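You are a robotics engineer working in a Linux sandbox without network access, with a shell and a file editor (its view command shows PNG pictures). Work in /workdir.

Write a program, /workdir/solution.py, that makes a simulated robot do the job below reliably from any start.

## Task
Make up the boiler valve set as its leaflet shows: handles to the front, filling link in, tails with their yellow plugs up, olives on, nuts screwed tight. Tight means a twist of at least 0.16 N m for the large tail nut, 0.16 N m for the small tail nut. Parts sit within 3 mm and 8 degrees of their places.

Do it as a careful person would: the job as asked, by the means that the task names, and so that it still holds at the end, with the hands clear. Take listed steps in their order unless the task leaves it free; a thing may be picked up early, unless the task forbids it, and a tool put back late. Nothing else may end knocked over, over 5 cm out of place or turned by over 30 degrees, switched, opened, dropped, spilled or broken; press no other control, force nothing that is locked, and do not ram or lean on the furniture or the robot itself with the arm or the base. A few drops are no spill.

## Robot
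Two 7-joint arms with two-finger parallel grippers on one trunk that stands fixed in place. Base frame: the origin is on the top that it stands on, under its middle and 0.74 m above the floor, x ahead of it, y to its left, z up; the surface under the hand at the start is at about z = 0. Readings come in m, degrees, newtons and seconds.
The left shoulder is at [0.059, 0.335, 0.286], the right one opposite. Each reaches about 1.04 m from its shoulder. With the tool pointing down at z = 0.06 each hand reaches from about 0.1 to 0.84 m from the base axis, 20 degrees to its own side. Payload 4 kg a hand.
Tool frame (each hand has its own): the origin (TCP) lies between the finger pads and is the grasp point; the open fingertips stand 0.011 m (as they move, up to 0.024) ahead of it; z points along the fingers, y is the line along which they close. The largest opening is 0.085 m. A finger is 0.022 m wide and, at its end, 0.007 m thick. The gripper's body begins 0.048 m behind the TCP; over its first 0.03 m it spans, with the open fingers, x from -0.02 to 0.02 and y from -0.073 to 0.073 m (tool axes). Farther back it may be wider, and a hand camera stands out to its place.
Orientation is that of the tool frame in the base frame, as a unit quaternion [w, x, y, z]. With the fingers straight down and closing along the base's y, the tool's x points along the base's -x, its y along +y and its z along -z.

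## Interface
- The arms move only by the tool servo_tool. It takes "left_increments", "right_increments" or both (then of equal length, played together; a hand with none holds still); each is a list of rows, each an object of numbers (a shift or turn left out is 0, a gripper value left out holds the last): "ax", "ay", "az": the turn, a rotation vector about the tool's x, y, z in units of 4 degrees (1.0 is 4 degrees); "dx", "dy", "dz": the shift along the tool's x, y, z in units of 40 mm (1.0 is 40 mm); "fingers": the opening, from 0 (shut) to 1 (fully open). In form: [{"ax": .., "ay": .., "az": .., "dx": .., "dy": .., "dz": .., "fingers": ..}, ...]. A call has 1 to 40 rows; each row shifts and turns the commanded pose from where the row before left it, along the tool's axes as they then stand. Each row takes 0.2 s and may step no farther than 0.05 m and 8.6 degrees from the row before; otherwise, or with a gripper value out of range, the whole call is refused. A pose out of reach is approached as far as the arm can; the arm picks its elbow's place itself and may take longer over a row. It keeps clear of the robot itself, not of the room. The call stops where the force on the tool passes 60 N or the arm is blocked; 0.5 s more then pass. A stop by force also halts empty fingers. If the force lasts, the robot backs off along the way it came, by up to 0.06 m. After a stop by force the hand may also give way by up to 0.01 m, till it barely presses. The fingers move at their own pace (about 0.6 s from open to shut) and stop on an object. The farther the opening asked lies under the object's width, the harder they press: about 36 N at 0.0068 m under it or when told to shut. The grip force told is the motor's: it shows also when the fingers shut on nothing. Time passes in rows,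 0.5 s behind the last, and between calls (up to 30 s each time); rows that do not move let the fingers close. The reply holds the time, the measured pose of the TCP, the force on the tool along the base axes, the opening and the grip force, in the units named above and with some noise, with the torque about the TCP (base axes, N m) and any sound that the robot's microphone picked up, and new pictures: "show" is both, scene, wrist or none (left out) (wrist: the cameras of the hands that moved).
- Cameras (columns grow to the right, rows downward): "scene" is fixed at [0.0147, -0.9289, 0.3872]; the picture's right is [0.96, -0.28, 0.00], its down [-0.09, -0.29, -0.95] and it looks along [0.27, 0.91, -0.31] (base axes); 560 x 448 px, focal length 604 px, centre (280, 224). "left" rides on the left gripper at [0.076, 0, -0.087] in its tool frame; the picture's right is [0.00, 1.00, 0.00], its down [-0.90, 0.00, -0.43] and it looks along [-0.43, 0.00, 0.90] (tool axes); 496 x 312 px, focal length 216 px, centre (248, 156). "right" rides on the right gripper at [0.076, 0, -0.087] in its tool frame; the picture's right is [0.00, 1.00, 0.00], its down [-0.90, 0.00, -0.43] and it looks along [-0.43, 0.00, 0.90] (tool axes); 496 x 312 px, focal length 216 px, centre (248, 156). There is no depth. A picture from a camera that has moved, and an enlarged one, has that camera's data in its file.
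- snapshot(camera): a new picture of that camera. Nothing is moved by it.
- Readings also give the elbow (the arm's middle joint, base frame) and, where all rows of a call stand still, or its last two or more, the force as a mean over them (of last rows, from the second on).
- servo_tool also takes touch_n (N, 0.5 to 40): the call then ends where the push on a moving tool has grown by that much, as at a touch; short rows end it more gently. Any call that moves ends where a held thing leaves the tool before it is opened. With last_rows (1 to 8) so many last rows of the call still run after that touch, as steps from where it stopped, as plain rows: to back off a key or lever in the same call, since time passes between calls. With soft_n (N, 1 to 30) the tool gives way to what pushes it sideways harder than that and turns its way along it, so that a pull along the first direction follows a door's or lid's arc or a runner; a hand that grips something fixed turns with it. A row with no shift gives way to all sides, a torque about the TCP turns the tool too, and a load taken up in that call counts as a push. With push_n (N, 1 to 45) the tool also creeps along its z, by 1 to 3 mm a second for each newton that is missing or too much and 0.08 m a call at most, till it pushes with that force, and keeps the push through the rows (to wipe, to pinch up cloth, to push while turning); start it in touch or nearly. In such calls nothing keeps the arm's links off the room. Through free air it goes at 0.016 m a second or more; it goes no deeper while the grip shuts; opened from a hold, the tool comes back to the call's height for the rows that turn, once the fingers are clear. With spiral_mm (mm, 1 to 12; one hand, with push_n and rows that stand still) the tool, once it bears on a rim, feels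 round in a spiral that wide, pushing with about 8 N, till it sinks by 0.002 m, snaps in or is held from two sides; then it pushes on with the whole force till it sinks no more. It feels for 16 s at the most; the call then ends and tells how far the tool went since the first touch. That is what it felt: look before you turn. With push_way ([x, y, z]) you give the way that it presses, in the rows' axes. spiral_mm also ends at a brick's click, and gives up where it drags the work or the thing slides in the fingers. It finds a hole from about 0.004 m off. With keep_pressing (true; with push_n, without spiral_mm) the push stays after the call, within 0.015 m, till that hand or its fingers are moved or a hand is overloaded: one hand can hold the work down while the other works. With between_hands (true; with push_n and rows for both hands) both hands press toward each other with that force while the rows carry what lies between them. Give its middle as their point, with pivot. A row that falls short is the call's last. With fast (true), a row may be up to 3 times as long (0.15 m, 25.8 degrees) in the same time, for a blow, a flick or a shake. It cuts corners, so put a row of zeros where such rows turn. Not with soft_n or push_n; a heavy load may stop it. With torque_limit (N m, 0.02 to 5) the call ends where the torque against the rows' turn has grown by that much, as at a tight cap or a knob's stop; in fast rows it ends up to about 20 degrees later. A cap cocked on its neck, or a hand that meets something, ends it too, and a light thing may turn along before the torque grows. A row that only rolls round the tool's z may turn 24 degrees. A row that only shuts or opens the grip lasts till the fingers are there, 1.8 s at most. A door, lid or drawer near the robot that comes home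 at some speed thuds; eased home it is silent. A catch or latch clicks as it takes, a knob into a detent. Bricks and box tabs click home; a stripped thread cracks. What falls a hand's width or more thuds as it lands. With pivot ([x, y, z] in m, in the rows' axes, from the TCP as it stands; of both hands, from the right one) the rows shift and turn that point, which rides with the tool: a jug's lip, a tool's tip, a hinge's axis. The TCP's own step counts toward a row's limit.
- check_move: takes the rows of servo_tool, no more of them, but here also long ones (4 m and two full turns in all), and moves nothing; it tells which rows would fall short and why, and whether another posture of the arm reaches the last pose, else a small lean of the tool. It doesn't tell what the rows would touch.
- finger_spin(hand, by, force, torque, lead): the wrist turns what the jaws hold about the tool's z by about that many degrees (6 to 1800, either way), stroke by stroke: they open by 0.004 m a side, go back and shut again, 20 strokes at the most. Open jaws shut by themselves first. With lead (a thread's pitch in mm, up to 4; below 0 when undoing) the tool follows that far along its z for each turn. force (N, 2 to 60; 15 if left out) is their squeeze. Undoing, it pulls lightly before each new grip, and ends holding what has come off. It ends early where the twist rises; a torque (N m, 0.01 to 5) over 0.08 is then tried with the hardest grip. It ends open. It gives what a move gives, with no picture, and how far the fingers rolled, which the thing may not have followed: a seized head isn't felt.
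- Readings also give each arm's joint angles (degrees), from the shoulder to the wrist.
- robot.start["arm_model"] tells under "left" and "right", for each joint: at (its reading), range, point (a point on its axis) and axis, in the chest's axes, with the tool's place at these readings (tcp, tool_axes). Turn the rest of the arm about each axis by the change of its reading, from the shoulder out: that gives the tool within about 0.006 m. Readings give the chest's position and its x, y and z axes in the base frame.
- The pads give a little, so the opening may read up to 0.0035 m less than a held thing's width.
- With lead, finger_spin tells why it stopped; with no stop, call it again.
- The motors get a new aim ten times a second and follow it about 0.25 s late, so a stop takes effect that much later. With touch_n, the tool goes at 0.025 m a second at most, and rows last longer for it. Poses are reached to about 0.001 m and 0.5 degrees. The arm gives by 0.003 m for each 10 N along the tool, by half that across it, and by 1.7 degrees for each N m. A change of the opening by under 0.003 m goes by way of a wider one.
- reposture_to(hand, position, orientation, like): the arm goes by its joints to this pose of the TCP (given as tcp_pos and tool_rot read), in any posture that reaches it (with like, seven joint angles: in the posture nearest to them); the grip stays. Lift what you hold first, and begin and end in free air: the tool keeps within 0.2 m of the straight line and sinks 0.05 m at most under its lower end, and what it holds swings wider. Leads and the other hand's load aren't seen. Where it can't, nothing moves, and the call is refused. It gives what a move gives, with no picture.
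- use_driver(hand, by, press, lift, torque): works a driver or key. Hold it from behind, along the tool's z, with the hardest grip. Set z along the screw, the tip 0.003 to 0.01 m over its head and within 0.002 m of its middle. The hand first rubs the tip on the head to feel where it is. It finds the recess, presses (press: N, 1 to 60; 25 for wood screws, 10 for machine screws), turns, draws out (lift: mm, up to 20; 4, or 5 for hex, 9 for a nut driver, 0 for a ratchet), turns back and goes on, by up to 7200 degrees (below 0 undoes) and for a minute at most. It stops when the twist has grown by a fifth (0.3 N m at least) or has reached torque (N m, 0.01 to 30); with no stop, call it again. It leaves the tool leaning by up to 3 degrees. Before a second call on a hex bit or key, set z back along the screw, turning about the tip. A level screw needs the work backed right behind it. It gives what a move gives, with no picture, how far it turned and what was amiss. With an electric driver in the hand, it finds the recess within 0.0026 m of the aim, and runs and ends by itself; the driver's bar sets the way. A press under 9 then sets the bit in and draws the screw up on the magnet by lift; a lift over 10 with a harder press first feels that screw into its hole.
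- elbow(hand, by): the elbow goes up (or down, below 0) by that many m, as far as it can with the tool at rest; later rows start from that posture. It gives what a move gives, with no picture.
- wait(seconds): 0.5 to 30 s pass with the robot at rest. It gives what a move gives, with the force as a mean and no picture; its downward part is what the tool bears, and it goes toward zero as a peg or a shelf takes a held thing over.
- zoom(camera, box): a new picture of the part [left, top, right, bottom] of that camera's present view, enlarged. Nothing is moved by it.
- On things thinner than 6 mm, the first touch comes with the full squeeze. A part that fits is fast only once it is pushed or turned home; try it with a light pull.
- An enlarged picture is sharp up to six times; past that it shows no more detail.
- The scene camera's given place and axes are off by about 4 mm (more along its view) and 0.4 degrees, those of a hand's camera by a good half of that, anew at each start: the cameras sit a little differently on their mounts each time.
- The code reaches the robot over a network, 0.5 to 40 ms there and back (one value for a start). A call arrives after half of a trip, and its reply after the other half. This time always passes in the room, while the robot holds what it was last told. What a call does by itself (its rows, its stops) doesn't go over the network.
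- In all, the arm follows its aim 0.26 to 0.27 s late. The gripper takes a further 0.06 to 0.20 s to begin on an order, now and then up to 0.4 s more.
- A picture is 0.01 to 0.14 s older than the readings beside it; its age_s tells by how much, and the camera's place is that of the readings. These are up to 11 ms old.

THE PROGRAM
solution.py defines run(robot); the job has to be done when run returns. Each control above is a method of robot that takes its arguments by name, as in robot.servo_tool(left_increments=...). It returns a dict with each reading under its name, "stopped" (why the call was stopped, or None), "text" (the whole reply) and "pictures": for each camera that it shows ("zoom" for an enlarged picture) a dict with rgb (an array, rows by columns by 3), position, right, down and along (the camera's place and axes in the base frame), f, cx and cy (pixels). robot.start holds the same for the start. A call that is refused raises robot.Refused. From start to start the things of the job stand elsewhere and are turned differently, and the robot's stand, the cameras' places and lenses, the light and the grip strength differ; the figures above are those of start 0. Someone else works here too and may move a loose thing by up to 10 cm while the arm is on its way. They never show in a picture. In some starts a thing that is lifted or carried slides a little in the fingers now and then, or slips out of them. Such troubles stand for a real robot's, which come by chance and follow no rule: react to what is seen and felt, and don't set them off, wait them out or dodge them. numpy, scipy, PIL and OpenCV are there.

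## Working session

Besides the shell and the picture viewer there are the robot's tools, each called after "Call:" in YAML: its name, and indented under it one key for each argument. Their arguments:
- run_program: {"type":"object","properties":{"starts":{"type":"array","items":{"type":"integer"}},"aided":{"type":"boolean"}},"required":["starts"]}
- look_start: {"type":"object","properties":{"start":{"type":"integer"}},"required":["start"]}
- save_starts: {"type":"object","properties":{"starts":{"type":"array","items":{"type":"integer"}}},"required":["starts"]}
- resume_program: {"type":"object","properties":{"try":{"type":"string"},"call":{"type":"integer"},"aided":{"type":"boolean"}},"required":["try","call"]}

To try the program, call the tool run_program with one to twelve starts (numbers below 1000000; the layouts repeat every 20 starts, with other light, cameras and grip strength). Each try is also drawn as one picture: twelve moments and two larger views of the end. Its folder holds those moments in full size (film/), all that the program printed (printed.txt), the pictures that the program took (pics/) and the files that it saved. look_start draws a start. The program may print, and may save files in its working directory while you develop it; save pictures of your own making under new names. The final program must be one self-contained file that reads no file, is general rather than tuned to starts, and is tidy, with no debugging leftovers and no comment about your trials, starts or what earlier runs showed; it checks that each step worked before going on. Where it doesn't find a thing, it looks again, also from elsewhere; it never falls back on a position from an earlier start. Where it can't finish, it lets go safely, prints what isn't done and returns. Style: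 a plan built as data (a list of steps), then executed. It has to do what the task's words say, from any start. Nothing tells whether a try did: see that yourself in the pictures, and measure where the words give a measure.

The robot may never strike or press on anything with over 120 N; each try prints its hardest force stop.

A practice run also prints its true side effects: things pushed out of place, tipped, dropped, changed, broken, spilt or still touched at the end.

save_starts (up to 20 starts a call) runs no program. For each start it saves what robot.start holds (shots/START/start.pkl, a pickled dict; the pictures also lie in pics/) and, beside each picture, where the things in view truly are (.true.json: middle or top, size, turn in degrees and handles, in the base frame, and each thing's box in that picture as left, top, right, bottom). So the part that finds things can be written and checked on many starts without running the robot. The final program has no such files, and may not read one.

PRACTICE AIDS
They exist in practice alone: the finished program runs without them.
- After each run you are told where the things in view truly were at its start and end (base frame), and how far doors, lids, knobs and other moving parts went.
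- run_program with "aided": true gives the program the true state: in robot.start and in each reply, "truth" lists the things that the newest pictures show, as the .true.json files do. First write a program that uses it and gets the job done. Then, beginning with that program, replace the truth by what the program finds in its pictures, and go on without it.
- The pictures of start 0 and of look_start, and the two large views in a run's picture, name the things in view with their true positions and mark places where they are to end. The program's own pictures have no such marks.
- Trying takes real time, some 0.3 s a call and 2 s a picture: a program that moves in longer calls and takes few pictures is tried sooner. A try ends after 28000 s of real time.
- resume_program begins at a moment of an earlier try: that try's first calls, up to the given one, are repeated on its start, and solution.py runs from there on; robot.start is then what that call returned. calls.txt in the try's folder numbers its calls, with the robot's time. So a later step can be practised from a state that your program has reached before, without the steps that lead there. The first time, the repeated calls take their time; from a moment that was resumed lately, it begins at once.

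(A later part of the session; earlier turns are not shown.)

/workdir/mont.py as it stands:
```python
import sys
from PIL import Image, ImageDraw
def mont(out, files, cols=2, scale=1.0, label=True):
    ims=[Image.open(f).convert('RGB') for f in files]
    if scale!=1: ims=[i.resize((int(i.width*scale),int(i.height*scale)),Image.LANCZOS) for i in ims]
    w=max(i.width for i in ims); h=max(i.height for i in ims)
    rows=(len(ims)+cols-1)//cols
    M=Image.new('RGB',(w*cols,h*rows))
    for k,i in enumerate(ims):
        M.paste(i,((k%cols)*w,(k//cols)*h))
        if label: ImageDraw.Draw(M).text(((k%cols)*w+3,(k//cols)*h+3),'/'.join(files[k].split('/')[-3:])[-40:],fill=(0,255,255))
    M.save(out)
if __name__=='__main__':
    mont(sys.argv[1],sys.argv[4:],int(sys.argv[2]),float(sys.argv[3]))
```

View /workdir/tmp/m.png

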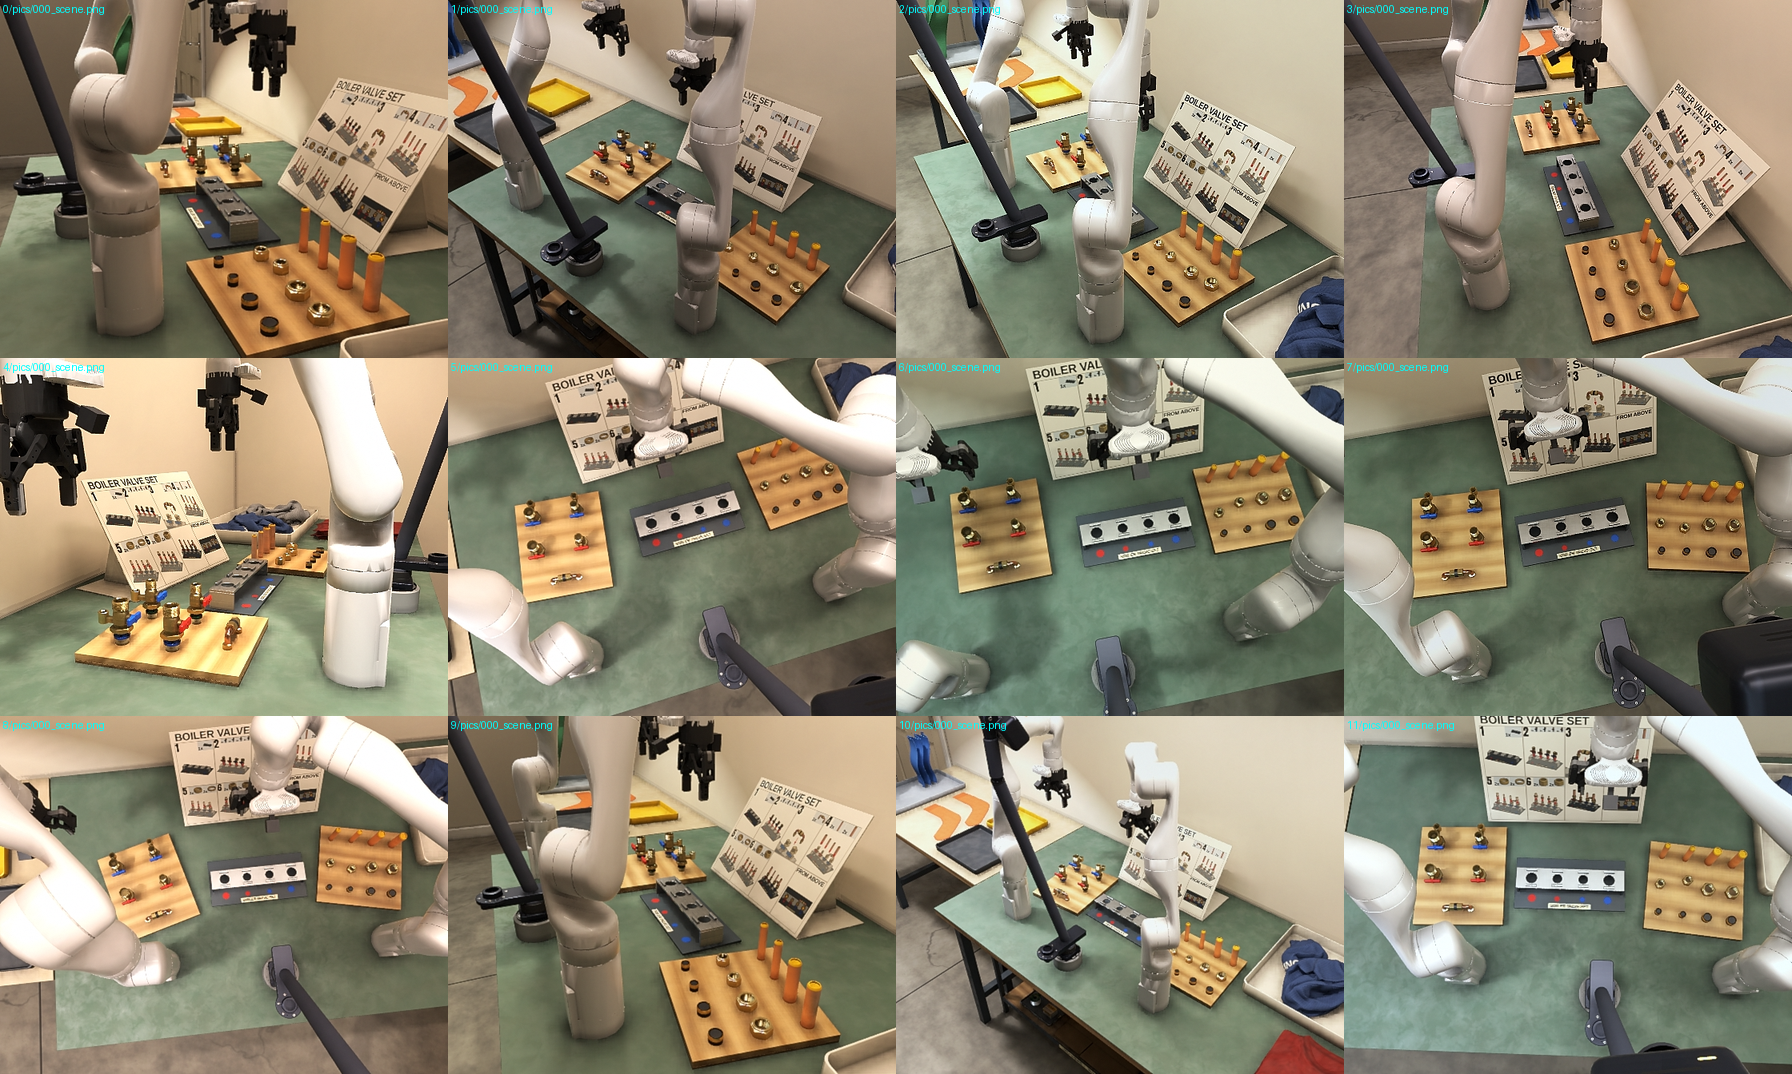

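View /workdir/tmp/m2.png

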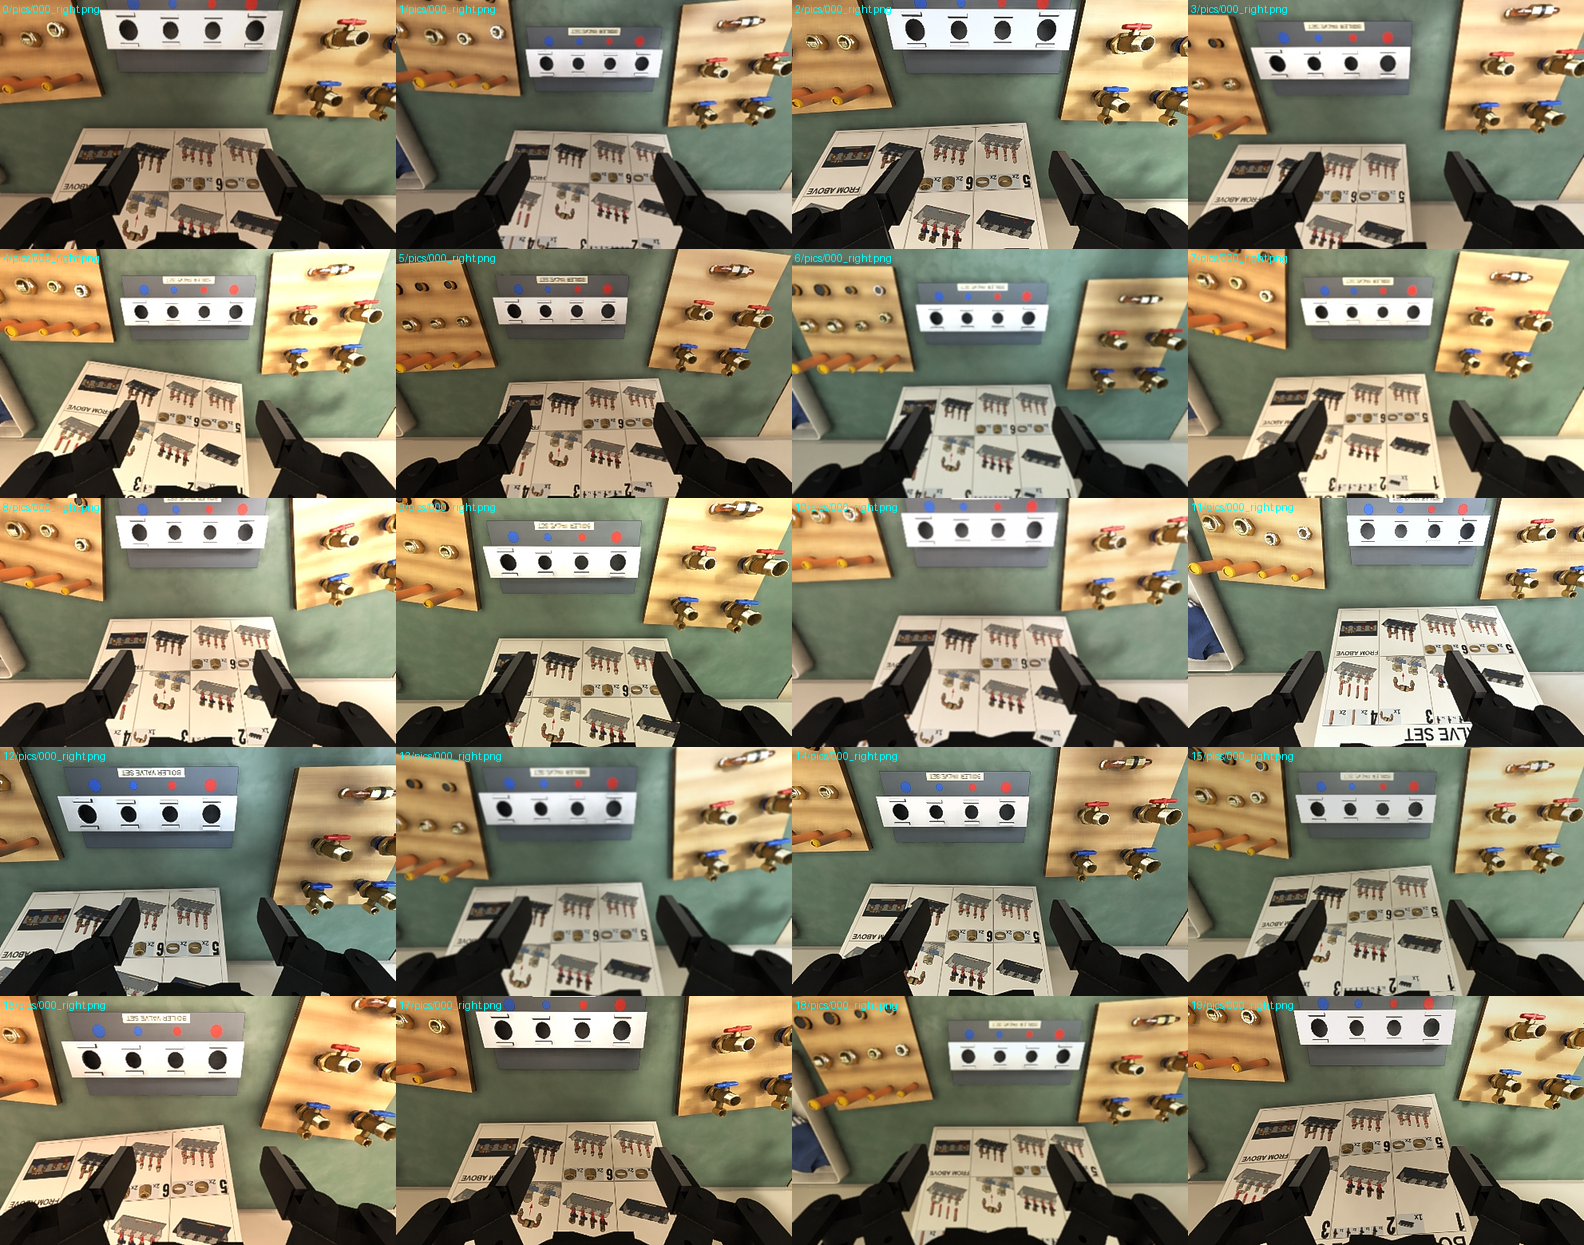

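```bash
cd /workdir; python3 - <<'EOF'
import json,pickle,numpy as np
for i in range(20):
    T={}
    for c in ('scene','left','right'):
        for t in json.load(open(f'shots/{i}/pics/000_{c}.true.json'))['things']:
            T[(t['name'],tuple(t['centre']))]=t
    print('--',i,len(T))
    s={}
    for (n,c),t in sorted(T.items()):
        s.setdefault(n,[]).append('(%d,%d;%d)'%(c[0]*1000,c[1]*1000,t['yaw']))
    ab=lambda n:''.join(w[0] for w in n.replace('-',' ').split())
    print(' '.join(ab(n)+''.join(v) for n,v in s.items()))
EOF
```

```text
-- 0 16
fl(212,273;-92) lbhv(397,327;-92) lpct(373,-364;-86)(378,-426;-86) lrhv(294,330;-92) ltn(298,-432;-86) lto(219,-376;-86)(223,-438;-86) sbhv(394,212;-92) spct(364,-241;-86)(369,-302;-86) srhv(290,215;-92) stn(284,-247;-86)(298,-298;77) sto(209,-252;-86)(214,-314;-86)
-- 1 16
fl(259,224;-86) lbhv(436,297;-86) lpct(362,-466;-93)(366,-404;-93) lrhv(334,289;-86) ltn(273,-475;-35)(286,-399;-93) lto(207,-457;-93)(211,-395;-93) sbhv(446,182;-86) spct(369,-342;-93)(372,-280;-93) srhv(343,175;-86) stn(277,-267;-17)(289,-337;-93) sto(214,-333;-93)
-- 2 16
fl(219,310;-91) lbhv(402,367;-91) lpct(391,-311;-86)(395,-373;-86) lrhv(300,368;-91) ltn(328,-371;-59) lto(236,-322;-86)(241,-384;-86) sbhv(401,252;-91) spct(382,-187;-86)(386,-249;-86) srhv(298,253;-91) stn(302,-245;-96)(302,-193;-86) sto(227,-199;-86)(232,-260;-86)
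-- 3 16
fl(255,275;-89) lbhv(436,338;-89) lpct(454,-475;-91)(455,-413;-91) lrhv(334,336;-89) ltn(383,-474;-95) lto(299,-473;-91)(300,-411;-91) sbhv(439,223;-89) spct(456,-351;-91)(457,-289;-91) srhv(336,221;-89) stn(376,-350;-91)(377,-288;-91) sto(301,-349;-91)(302,-287;-91)
-- 4 16
fl(259,318;-86) lbhv(437,390;-86) lpct(364,-374;-91)(366,-312;-91) lrhv(334,384;-86) ltn(286,-310;-91)(302,-389;63) lto(209,-370;-91)(211,-308;-91) sbhv(445,276;-86) spct(367,-250;-91)(368,-188;-91) srhv(342,269;-86) stn(287,-248;-91)(295,-194;76) sto(213,-184;-91)
-- 5 16
fl(260,330;-96) lbhv(447,371;-96) lpct(447,-369;-87)(451,-431;-87) lrhv(345,382;-96) ltn(356,-436;-52) lto(292,-378;-87)(296,-440;-87) sbhv(437,257;-96) spct(440,-246;-87)(443,-308;-87) srhv(334,267;-96) stn(360,-250;-87)(364,-312;-87) sto(285,-255;-87)(289,-316;-87)
-- 6 16
fl(299,222;-89) lbhv(480,286;-89) lpct(434,-527;-90)(434,-465;-90) lrhv(378,284;-89) ltn(354,-526;-90) lto(279,-526;-90)(279,-464;-90) sbhv(483,171;-89) spct(435,-403;-90)(435,-341;-90) srhv(380,169;-89) stn(337,-342;93)(355,-402;-90) sto(280,-402;-90)(280,-340;-90)
-- 7 16
fl(268,334;-94) lbhv(455,380;-94) lpct(337,-390;-104)(352,-330;-104) lrhv(353,388;-94) ltn(259,-371;-104) lto(186,-353;-104)(201,-293;-104) sbhv(447,266;-94) spct(367,-269;-104)(381,-209;-104) srhv(344,273;-94) stn(278,-247;177)(304,-190;-104) sto(216,-232;-104)(231,-172;-104)
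-- 8 16
fl(203,334;-74) lbhv(362,440;-74) lpct(345,-393;-102)(358,-332;-102) lrhv(264,413;-74) ltn(267,-376;-102)(280,-315;-102) lto(194,-360;-102)(207,-300;-102) sbhv(394,330;-74) spct(371,-271;-102)(384,-211;-102) srhv(294,302;-74) stn(281,-254;-27)(306,-194;-102) sto(233,-178;-102)
-- 9 16
fl(251,230;-93) lbhv(436,279;-93) lpct(369,-484;-99)(379,-423;-99) lrhv(334,285;-93) ltn(290,-472;-99) lto(216,-460;-99)(226,-399;-99) sbhv(430,164;-93) spct(388,-362;-99)(398,-300;-99) srhv(327,170;-93) stn(309,-349;-99)(319,-288;-99) sto(235,-338;-99)(245,-276;-99)
-- 10 16
fl(215,260;-84) lbhv(390,340;-84) lpct(343,-380;-87)(346,-442;-87) lrhv(288,329;-84) ltn(263,-384;-87)(266,-446;-87) lto(188,-387;-87)(191,-449;-87) sbhv(403,226;-84) spct(337,-256;-87)(340,-318;-87) srhv(301,214;-84) stn(257,-260;-87)(260,-322;-87) vsl(570,-22;-90)
-- 11 16
fl(204,365;-88) lbhv(385,431;-88) lpct(350,-347;-95)(356,-285;-95) lrhv(282,428;-88) ltn(271,-339;-95)(277,-278;-95) lto(196,-332;-95)(202,-271;-95) sbhv(389,316;-88) spct(362,-223;-95)(368,-162;-95) srhv(286,313;-88) stn(288,-154;-95)(300,-225;135) vsl(559,103;-89)
-- 12 16
fl(305,286;-89) lbhv(486,349;-89) lpct(392,-427;-88)(395,-489;-88) lrhv(384,347;-89) ltn(300,-509;-1) lto(238,-433;-88)(240,-495;-88) sbhv(489,234;-89) spct(388,-303;-88)(390,-365;-88) srhv(386,232;-89) stn(289,-315;-143)(310,-368;-88) sto(233,-309;-88)(235,-371;-88)
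-- 13 16
fl(255,308;-80) lbhv(425,398;-80) lpct(437,-423;-95)(442,-361;-95) lrhv(324,381;-80) ltn(357,-416;-95) lto(282,-409;-95)(288,-347;-95) sbhv(445,285;-80) spct(448,-299;-95)(453,-237;-95) srhv(344,267;-80) stn(368,-292;-95)(374,-230;-95) sto(293,-285;-95)(299,-224;-95)
-- 14 16
fl(255,189;-88) lbhv(435,255;-88) lpct(385,-482;-89)(387,-544;-89) lrhv(333,251;-88) ltn(307,-546;-89) lto(230,-486;-89)(232,-548;-89) sbhv(440,140;-88) spct(382,-358;-89)(384,-420;-89) srhv(337,136;-88) stn(302,-360;-89)(304,-422;-89) sto(227,-362;-89)(229,-424;-89)
-- 15 16
fl(260,251;-87) lbhv(438,321;-87) lpct(381,-482;-99)(390,-421;-99) lrhv(336,315;-87) ltn(302,-469;-99) lto(228,-457;-99)(237,-396;-99) sbhv(446,206;-87) spct(400,-360;-99)(410,-298;-99) srhv(342,200;-87) stn(314,-297;149)(321,-347;-99) sto(247,-335;-99)(257,-274;-99)
-- 16 16
fl(261,276;-98) lbhv(450,310;-98) lpct(359,-491;-96)(366,-429;-96) lrhv(349,324;-98) ltn(285,-500;-43)(301,-423;-134) lto(205,-474;-96)(212,-412;-96) sbhv(435,196;-98) spct(373,-368;-96)(380,-306;-96) srhv(333,210;-98) stn(293,-359;-96)(300,-297;-96) vj(335,-70;-90)
-- 17 16
fl(213,309;-83) lbhv(387,392;-83) lpct(332,-437;-98)(341,-376;-98) lrhv(285,379;-83) ltn(253,-426;-98)(262,-365;-98) lto(179,-416;-98)(187,-355;-98) sbhv(402,278;-83) spct(349,-315;-98)(358,-253;-98) srhv(299,265;-83) stn(270,-304;-98)(279,-242;-98) sto(196,-293;-98)
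-- 18 16
fl(269,364;-87) lbhv(448,435;-87) lpct(418,-278;-83)(425,-339;-83) lrhv(345,429;-87) ltn(346,-349;-83) lto(264,-296;-83)(271,-358;-83) sbhv(455,320;-87) spct(403,-155;-83)(410,-216;-83) srhv(352,314;-87) stn(324,-164;-83)(331,-226;-83) sto(249,-173;-83)(257,-235;-83)
-- 19 16
fl(212,303;-96) lbhv(400,345;-96) lpct(337,-439;-93)(340,-377;-93) lrhv(298,355;-96) ltn(257,-435;-93)(260,-373;-93) lto(182,-431;-93)(185,-369;-93) sbhv(389,230;-96) spct(343,-315;-93)(346,-253;-93) srhv(286,240;-96) stn(263,-311;-93)(266,-249;-93) vsl(533,-89;-85)
```

```bash
cd /workdir; cat > dev.py <<'EOF'
import numpy as np, json, pickle
from PIL import Image
from scipy.spatial.transform import Rotation as Rot
def q2R(q): return Rot.from_quat([q[1],q[2],q[3],q[0]]).as_matrix()
def R2q(R):
    q=Rot.from_matrix(R).as_quat(); return [float(q[3]),float(q[0]),float(q[1]),float(q[2])]
DOWN=np.diag([-1.,1,-1])
def rz(d): return Rot.from_euler('z',d,degrees=True).as_matrix()
def ry(d): return Rot.from_euler('y',d,degrees=True).as_matrix()
def rx(d): return Rot.from_euler('x',d,degrees=True).as_matrix()
def rows_between(p0,R0,p1,R1,step=0.04,turn=8,fingers=None,n=None):
    rv=Rot.from_matrix(R0.T@R1).as_rotvec()
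    if n is None: n=max(1,int(np.ceil(max(np.linalg.norm(p1-p0)/step,np.degrees(np.linalg.norm(rv))/turn))))
    out=[];R=R0
    for i in range(n):
        d=R.T@(p1-p0)/n/0.04; a=np.degrees(rv)/n/4
        r=dict(dx=float(d[0]),dy=float(d[1]),dz=float(d[2]),ax=float(a[0]),ay=float(a[1]),az=float(a[2]))
        if fingers is not None: r['fingers']=float(fingers)
        out.append(r); R=R@Rot.from_rotvec(rv/n).as_matrix()
    return out
class B:
    def __init__(s,robot): s.r=robot; s.last=robot.start
    def pose(s,h): return np.array(s.last[h+'_tcp_pos']),q2R(s.last[h+'_tool_rot'])
    def go(s,h,p,R=None,fingers=None,step=0.04,turn=8,hold=1,**kw):
        p0,R0=s.pose(h)
        if R is None: R=R0
        rows=rows_between(p0,R0,np.array(p,float),R,step,turn,fingers)+[{}]*hold
        for i in range(0,len(rows),40):
            s.last=s.r.servo_tool(**{h+'_increments':rows[i:i+40]},**kw)
            if s.last['stopped']: break
        s.rep(h,'go',p); return s.last
    def rows(s,h,rows,**kw):
        s.last=s.r.servo_tool(**{h+'_increments':rows},**kw); s.rep(h,'rows'); return s.last
    def rep(s,h,tag,p=None):
        L=s.last
        print(tag,h,None if p is None else np.round(p,4).tolist(),'t',L['time_s'],'pos',L[h+'_tcp_pos'],'q',L[h+'_tool_rot'],'F',L[h+'_force'],'T',L[h+'_ft_torque'],'w',L[h+'_width'],'g',L[h+'_gripper_force'],'J',L[h+'_joint angles'],'STOP' if L['stopped'] else '',L['stopped'] or '')
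    def grip(s,h,w): return s.rows(h,[dict(fingers=float(np.clip(w/0.085,0,1)))])
    def snap(s,cam,name):
        r=s.r.snapshot(camera=cam); return s.save(r['pictures'][cam],name)
    def zoom(s,cam,box,name):
        r=s.r.zoom(camera=cam,box=[int(b) for b in box]); return s.save(r['pictures']['zoom'],name)
    def save(s,p,name):
        Image.fromarray(p['rgb']).save(name+'.png'); pickle.dump(p,open(name+'.pkl','wb')); return p
    def zoom_at(s,cam,pic,P,half,name):
        u,v=proj(pic,P); h,w=pic['rgb'].shape[:2]
        hv=half*h/w
        u=np.clip(u,half,w-half); v=np.clip(v,hv,h-hv)
        return s.zoom(cam,[u-half,v-hv,u+half,v+hv],name)
def proj(pic,P):
    d=np.asarray(P,float)-pic['position']; z=d@pic['along']
    return np.stack([pic['cx']+pic['f']*(d@pic['right'])/z,pic['cy']+pic['f']*(d@pic['down'])/z],-1)
def ray(pic,u,v): return pic['along']+(u-pic['cx'])/pic['f']*pic['right']+(v-pic['cy'])/pic['f']*pic['down']
def onz(pic,u,v,z):
    d=ray(pic,u,v); return pic['position']+d*(z-pic['position'][2])/d[2]
EOF
cat > solution.py <<'EOF'
import sys; sys.path.insert(0,'/workdir')
from dev import *
def run(robot):
    b=B(robot)
    b.go('right',[0.36,-0.0,0.34],ry(-45)@DOWN)
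    print(b.last['text']); print(b.last.keys())
    for t in b.last.get('truth',[]): print(t)
    p=b.snap('right','leaf')
    b.zoom('right',[150,10,250,100],'l1');b.zoom('right',[240,10,340,100],'l2')
    b.zoom('right',[130,80,250,160],'l3');b.zoom('right',[240,80,360,160],'l4')
    b.go('right',[0.40,-0.0,0.16],DOWN)
    p=b.snap('right','jig')
    r=robot.snapshot(camera='right'); print(r.keys())
    for t in r.get('truth',[]): print(t)
EOF
```

```text
(no output)
```

Call:
run_program:
  starts: [0]
  aided: true

```text
start 0: the program ran to its end; ended at 5 s after 9 calls; force stops 0; side effects: none; picture: runs/003_start0/film.png
truly, at the start (base frame, m): large red-handled valve middle [0.294, 0.33, 0.049], turned -92.0 degrees; large plugged copper tail middle [0.378, -0.426, 0.051], turned -86.0 degrees; large tail olive middle [0.223, -0.438, 0.028], turned -86.0 degrees; small red-handled valve middle [0.29, 0.215, 0.049], turned -92.0 degrees; small plugged copper tail middle [0.364, -0.241, 0.051], turned -86.0 degrees; small tail olive middle [0.209, -0.252, 0.029], turned -86.0 degrees; small blue-handled valve middle [0.394, 0.212, 0.049], turned -92.0 degrees; small plugged copper tail middle [0.369, -0.302, 0.051], turned -86.0 degrees; small tail olive middle [0.214, -0.314, 0.029], turned -86.0 degrees; large blue-handled valve middle [0.397, 0.327, 0.049], turned -92.0 degrees; large plugged copper tail middle [0.373, -0.364, 0.051], turned -86.0 degrees; large tail olive middle [0.219, -0.376, 0.028], turned -86.0 degrees; filling link middle [0.212, 0.273, 0.029], turned -92.0 degrees; large tail nut middle [0.298, -0.432, 0.026], turned -86.0 degrees; small tail nut middle [0.284, -0.247, 0.026], turned -86.0 degrees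; small tail nut middle [0.298, -0.298, 0.026], turned 77.0 degrees
truly, at the end (base frame, m): large red-handled valve middle [0.294, 0.33, 0.049], turned -92.0 degrees; large plugged copper tail middle [0.378, -0.426, 0.051], turned -86.0 degrees; large tail olive middle [0.223, -0.438, 0.028], turned -86.0 degrees; small red-handled valve middle [0.29, 0.215, 0.049], turned -92.0 degrees; small plugged copper tail middle [0.364, -0.241, 0.051], turned -86.0 degrees; small tail olive middle [0.209, -0.252, 0.029], turned -86.0 degrees; small blue-handled valve middle [0.394, 0.212, 0.049], turned -92.0 degrees; small plugged copper tail middle [0.369, -0.302, 0.051], turned -86.0 degrees; small tail olive middle [0.214, -0.314, 0.029], turned -86.0 degrees; large blue-handled valve middle [0.397, 0.327, 0.049], turned -92.0 degrees; large plugged copper tail middle [0.373, -0.364, 0.051], turned -86.0 degrees; large tail olive middle [0.219, -0.376, 0.028], turned -86.0 degrees; filling link middle [0.212, 0.273, 0.029], turned -92.0 degrees; large tail nut middle [0.298, -0.432, 0.026], turned -86.0 degrees; small tail nut middle [0.284, -0.247, 0.026], turned -86.0 degrees; small tail nut middle [0.298, -0.298, 0.026], turned 77.0 degrees
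131.8]  
dict_keys(['stopped', 'text', 'taken', 'truth', 'pictures'])
{'name': 'large red-handled valve', 'centre': [0.294, 0.33, 0.049], 'size': [0.041, 0.044, 0.087], 'yaw': -92.0, 'tilt': 0, 'foot_top_z': [0.005, 0.092]}
{'name': 'large plugged copper tail', 'centre': [0.378, -0.426, 0.051], 'size': [0.022, 0.022, 0.092], 'yaw': -86.0, 'tilt': 0, 'foot_top_z': [0.005, 0.097]}
{'name': 'large tail olive', 'centre': [0.223, -0.438, 0.028], 'size': [0.025, 0.025, 0.007], 'yaw': -86.0, 'tilt': 0, 'foot_top_z': [0.025, 0.032]}
{'name': 'small red-handled valve', 'centre': [0.29, 0.215, 0.049], 'size': [0.038, 0.04, 0.087], 'yaw': -92.0, 'tilt': 0, 'foot_top_z': [0.005, 0.092]}
{'name': 'small plugged copper tail', 'centre': [0.364, -0.241, 0.051], 'size': [0.015, 0.015, 0.092], 'yaw': -86.0, 'tilt': 0, 'foot_top_z': [0.005, 0.097]}
{'name': 'small tail olive', 'centre': [0.209, -0.252, 0.029], 'size': [0.018, 0.018, 0.007], 'yaw': -86.0, 'tilt': 0, 'foot_top_z': [0.025, 0.032]}
{'name': 'small blue-handled valve', 'centre': [0.394, 0.212, 0.049], 'size': [0.038, 0.067, 0.087], 'yaw': -92.0, 'tilt': 0, 'foot_top_z': [0.005, 0.092]}
{'name': 'small plugged copper tail', 'centre': [0.369, -0.302, 0.051], 'size': [0.015, 0.015, 0.092], 'yaw': -86.0, 'tilt': 0, 'foot_top_z': [0.005, 0.097]}
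{'name': 'small tail olive', 'centre': [0.214, -0.314, 0.029], 'size': [0.018, 0.018, 0.007], 'yaw': -86.0, 'tilt': 0, 'foot_top_z': [0.025, 0.032]}
{'name': 'large blue-handled valve', 'centre': [0.397, 0.327, 0.049], 'size': [0.041, 0.069, 0.087], 'yaw': -92.0, 'tilt': 0, 'foot_top_z': [0.005, 0.092]}
{'name': 'large plugged copper tail', 'centre': [0.373, -0.364, 0.051], 'size': [0.022, 0.022, 0.092], 'yaw': -86.0, 'tilt': 0, 'foot_top_z': [0.005, 0.097]}
{'name': 'large tail olive', 'centre': [0.219, -0.376, 0.028], 'size': [0.025, 0.025, 0.007], 'yaw': -86.0, 'tilt': 0, 'foot_top_z': [0.025, 0.032]}
{'name': 'filling link', 'centre': [0.212, 0.273, 0.029], 'size': [0.081, 0.02, 0.046], 'yaw': -92.0, 'tilt': 0, 'foot_top_z': [0.006, 0.052]}
{'name': 'large tail nut', 'centre': [0.298, -0.432, 0.026], 'size': [0.037, 0.032, 0.018], 'yaw': -86.0, 'tilt': 0, 'foot_top_z': [0.017, 0.036]}
{'name': 'small tail nut', 'centre': [0.284, -0.247, 0.026], 'size': [0.027, 0.024, 0.018], 'yaw': -86.0, 'tilt': 0, 'foot_top_z': [0.017, 0.036]}
{'name': 'small tail nut', 'centre': [0.298, -0.298, 0.026], 'size': [0.027, 0.024, 0.018], 'yaw': 77.0, 'tilt': 0, 'foot_top_z': [0.017, 0.036]}
```

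```bash
cd /workdir; cd runs/003_start0; grep -v "^{'name" printed.txt | cut -c1-400; python3 - <<'EOF'
from PIL import Image
import sys; sys.path.insert(0,'/workdir')
for n in ['l1','l2','l3','l4','leaf']:
    Image.open(n+'.png').rotate(180).save(n+'r.png')
from mont import mont
mont('/workdir/tmp/m.png',['l4r.png','l3r.png','l2r.png','l1r.png','leafr.png','jig.png'],2,1.6)
EOF
```

```text
go right [0.36, -0.0, 0.34] t 2.0 pos [0.3601, 0.0004, 0.3393] q [0.384, 0.001, 0.923, 0.0] F [-0.2, -0.3, -0.6] T [0.0, 0.01, -0.02] w 0.0853 g 0.1 J [72.1, 8.4, -4.5, 109.0, 52.1, 62.1, 77.9]  
time_s: 2.0
left_tcp_pos: [0.4452, 0.5673, 0.3445]
left_tool_rot: [0.0, 0.0, 1.0, 0.0]
left_force: [-1.3, 0.3, 0.4]
left_ft_torque: [0.01, 0.01, -0.02]
left_width: 0.085
left_gripper_force: 0.1
left_joint angles: [-9.2, 20.8, 34.1, 76.8, -11.5, 85.9, -137.6]
left_elbow: [0.2096, 0.3603, 0.6761]
right_tcp_pos: [0.3601, 0.0004, 0.3393]
right_tool_rot: [0.384, 0.001, 0.923, 0.0]
right_force: [-0.2, -0.3, -0.6]
right_ft_torque: [0.0, 0.01, -0.02]
right_width: 0.0853
right_gripper_force: 0.1
right_joint angles: [72.1, 8.4, -4.5, 109.0, 52.1, 62.1, 77.9]
right_elbow: [0.0816, -0.2744, 0.7028]
right joints allow a turn about the tool's z of: [250.0, -100.0]
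chest position: [0.0001, -0.0, 0.2858]
chest axes: [[1.0, 0.0, 0.0], [0.0, 1.0, 0.0], [0.0, 0.0, 1.0]]
dict_keys(['stopped', 'text', 'time_s', 'left_tcp_pos', 'left_tool_rot', 'left_force', 'left_ft_torque', 'left_width', 'left_gripper_force', 'left_joint angles', 'left_elbow', 'right_tcp_pos', 'right_tool_rot', 'right_force', 'right_ft_torque', 'right_width', 'right_gripper_force', 'right_joint angles', 'right_elbow', "right joints allow a turn about the tool's z of", 'chest position', 'chest axes
go right [0.4, -0.0, 0.16] t 4.5 pos [0.3993, -0.0013, 0.1602] q [-0.002, -0.001, 1.0, -0.001] F [-0.2, -0.1, -1.0] T [0.01, -0.01, 0.02] w 0.0853 g 0.1 J [38.5, 31.1, -8.1, 93.6, 4.9, 55.9, 131.8]  
dict_keys(['stopped', 'text', 'taken', 'truth', 'pictures'])
```

View /workdir/tmp/m.png

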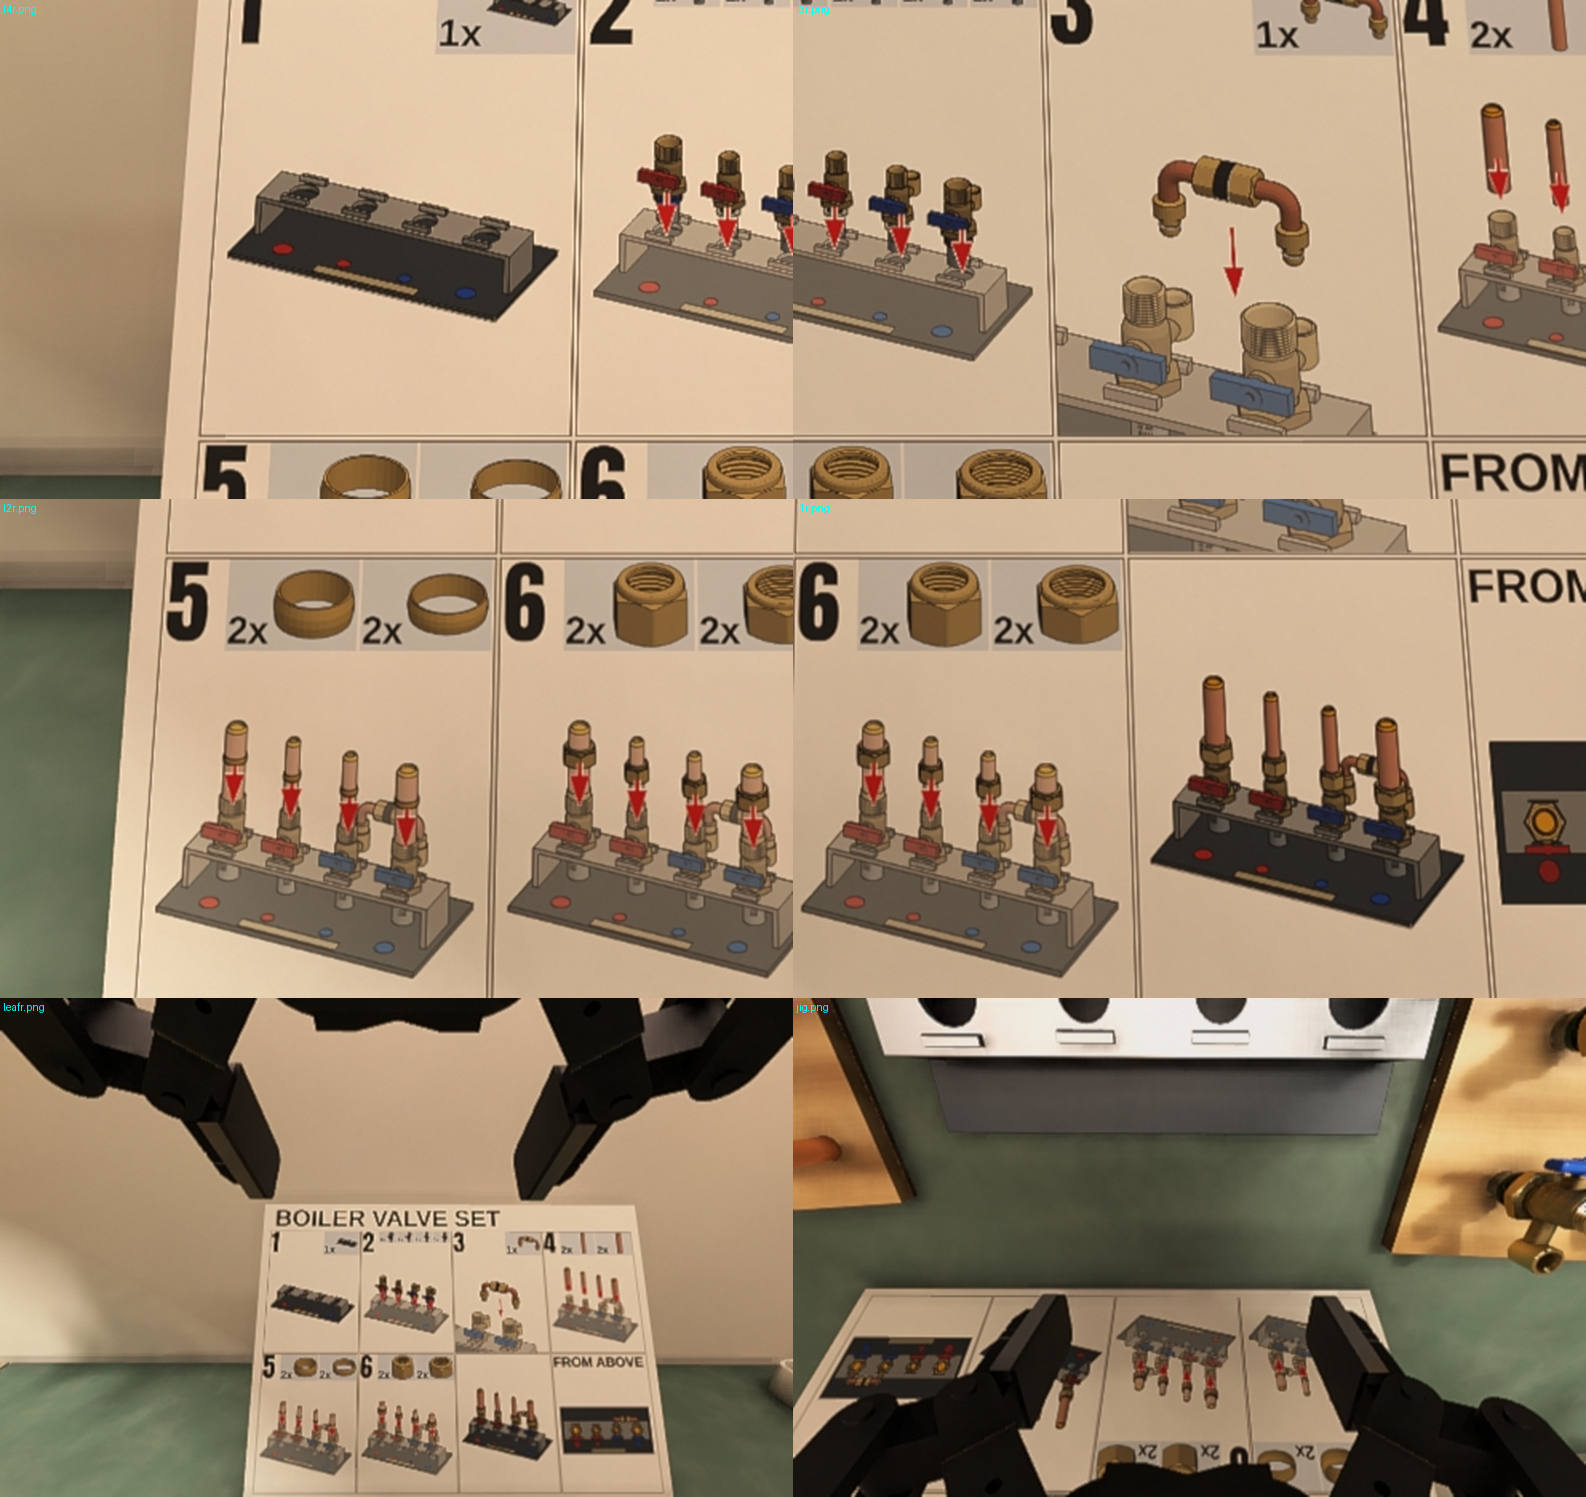

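```bash
cd /workdir; cat >> dev.py <<'EOF'
CAM_P=np.array([0.076,0,-0.087])
def look_pose(target,dist,elev,azim):
    """tool pose whose camera is dist from target, seen under elevation elev, looking toward azim; target 15 deg above picture centre"""
    e=np.radians(elev); a=np.radians(azim)
    d=np.array([np.cos(e)*np.cos(a),np.cos(e)*np.sin(a),-np.sin(e)])
    c=np.array(target)-dist*d
    tilt=(90-elev)-25.5+15
    R=rz(azim)@ry(-tilt)@DOWN
    return c-R@CAM_P,R
EOF
cat > solution.py <<'EOF'
import sys; sys.path.insert(0,'/workdir')
from dev import *
def run(robot):
    b=B(robot)
    b.go('right',[0.37,-0.0,0.16],DOWN)
    p=b.snap('right','jig'); 
    b.zoom_at('right',p,[0.29,0.0,0.04],130,'jigz')
    b.zoom_at('right',p,[0.29,0.06,0.04],65,'jigz1')
    b.zoom_at('right',p,[0.29,-0.06,0.04],65,'jigz2')
    b.go('right',[0.30,-0.34,0.25],DOWN)
    b.go('right',[0.31,-0.34,0.14],DOWN)
    p=b.snap('right','parts')
    b.zoom_at('right',p,[0.219,-0.376,0.028],42,'olive')
    b.zoom_at('right',p,[0.298,-0.37,0.028],42,'nut')
    b.zoom_at('right',p,[0.373,-0.364,0.09],60,'tail')
    b.zoom_at('right',p,[0.298,-0.298,0.028],42,'nuts')
    b.go('left',[0.33,0.27,0.25],DOWN)
    b.go('left',[0.33,0.27,0.14],DOWN)
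    p=b.snap('left','valves')
    b.zoom_at('left',p,[0.212,0.273,0.04],80,'link')
    b.zoom_at('left',p,[0.294,0.33,0.06],70,'lr')
    b.zoom_at('left',p,[0.394,0.212,0.06],70,'sb')
EOF
```

```text
(no output)
```

Call:
run_program:
  starts: [0]

```text
start 0: the program ran to its end; ended at 14 s after 18 calls; force stops 0; side effects: none; picture: runs/004_start0/film.png
truly, at the start (base frame, m): large red-handled valve middle [0.294, 0.33, 0.049], turned -92.0 degrees; large plugged copper tail middle [0.378, -0.426, 0.051], turned -86.0 degrees; large tail olive middle [0.223, -0.438, 0.028], turned -86.0 degrees; small red-handled valve middle [0.29, 0.215, 0.049], turned -92.0 degrees; small plugged copper tail middle [0.364, -0.241, 0.051], turned -86.0 degrees; small tail olive middle [0.209, -0.252, 0.029], turned -86.0 degrees; small blue-handled valve middle [0.394, 0.212, 0.049], turned -92.0 degrees; small plugged copper tail middle [0.369, -0.302, 0.051], turned -86.0 degrees; small tail olive middle [0.214, -0.314, 0.029], turned -86.0 degrees; large blue-handled valve middle [0.397, 0.327, 0.049], turned -92.0 degrees; large plugged copper tail middle [0.373, -0.364, 0.051], turned -86.0 degrees; large tail olive middle [0.219, -0.376, 0.028], turned -86.0 degrees; filling link middle [0.212, 0.273, 0.029], turned -92.0 degrees; large tail nut middle [0.298, -0.432, 0.026], turned -86.0 degrees; small tail nut middle [0.284, -0.247, 0.026], turned -86.0 degrees; small tail nut middle [0.298, -0.298, 0.026], turned 77.0 degrees
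truly, at the end (base frame, m): large red-handled valve middle [0.294, 0.33, 0.049], turned -92.0 degrees; large plugged copper tail middle [0.378, -0.426, 0.051], turned -86.0 degrees; large tail olive middle [0.223, -0.438, 0.028], turned -86.0 degrees; small red-handled valve middle [0.29, 0.215, 0.049], turned -92.0 degrees; small plugged copper tail middle [0.364, -0.241, 0.051], turned -86.0 degrees; small tail olive middle [0.209, -0.252, 0.029], turned -86.0 degrees; small blue-handled valve middle [0.394, 0.212, 0.049], turned -92.0 degrees; small plugged copper tail middle [0.369, -0.302, 0.051], turned -86.0 degrees; small tail olive middle [0.214, -0.314, 0.029], turned -86.0 degrees; large blue-handled valve middle [0.397, 0.327, 0.049], turned -92.0 degrees; large plugged copper tail middle [0.373, -0.364, 0.051], turned -86.0 degrees; large tail olive middle [0.219, -0.376, 0.028], turned -86.0 degrees; filling link middle [0.212, 0.273, 0.029], turned -92.0 degrees; large tail nut middle [0.298, -0.432, 0.026], turned -86.0 degrees; small tail nut middle [0.284, -0.247, 0.026], turned -86.0 degrees; small tail nut middle [0.298, -0.298, 0.026], turned 77.0 degrees
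go right [0.37, -0.0, 0.16] t 1.4 pos [0.3695, -0.0001, 0.1587] q [0.0, 0.0, 1.0, 0.0] F [-0.3, -0.3, -0.9] T [-0.01, -0.01, -0.02] w 0.0853 g 0.0 J [43.6, 28.6, -4.4, 98.2, 2.6, 53.3, 131.0]  
go right [0.3, -0.34, 0.25] t 4.9 pos [0.3008, -0.3408, 0.251] q [0.0, 0.0, 1.0, 0.001] F [0.9, -0.2, -0.3] T [0.0, -0.01, 0.02] w 0.0853 g 0.0 J [39.5, -8.0, 37.7, 123.5, 5.4, 62.9, 175.6]  
go right [0.31, -0.34, 0.14] t 7.2 pos [0.31, -0.3399, 0.1393] q [0.0, 0.0, 1.0, 0.001] F [-0.1, -0.2, 0.8] T [0.0, 0.02, -0.03] w 0.0853 g 0.1 J [119.3, -16.0, 115.5, 136.4, 23.2, 38.9, 158.6]  
go left [0.33, 0.27, 0.25] t 12.1 pos [0.3287, 0.271, 0.2497] q [0.0, 0.0, 1.0, 0.001] F [0.3, 0.4, 0.3] T [-0.03, 0.02, 0.02] w 0.085 g 0.1 J [84.7, 39.4, 116.2, 119.9, -35.1, 81.8, -136.5]  
go left [0.33, 0.27, 0.14] t 13.4 pos [0.3306, 0.2695, 0.1401] q [0.0, 0.0, 1.0, 0.0] F [-0.6, 0.2, -0.6] T [0.01, 0.0, -0.01] w 0.085 g 0.1 J [74.1, 44.9, 98.5, 132.3, -49.5, 66.5, -127.1]
```

```bash
cd /workdir/runs/004_start0; python3 /workdir/mont.py /workdir/tmp/m.png 3 1.25 jigz.png jigz1.png jigz2.png parts.png olive.png nut.png tail.png nuts.png valves.png link.png lr.png sb.png
```

```text
(no output)
```

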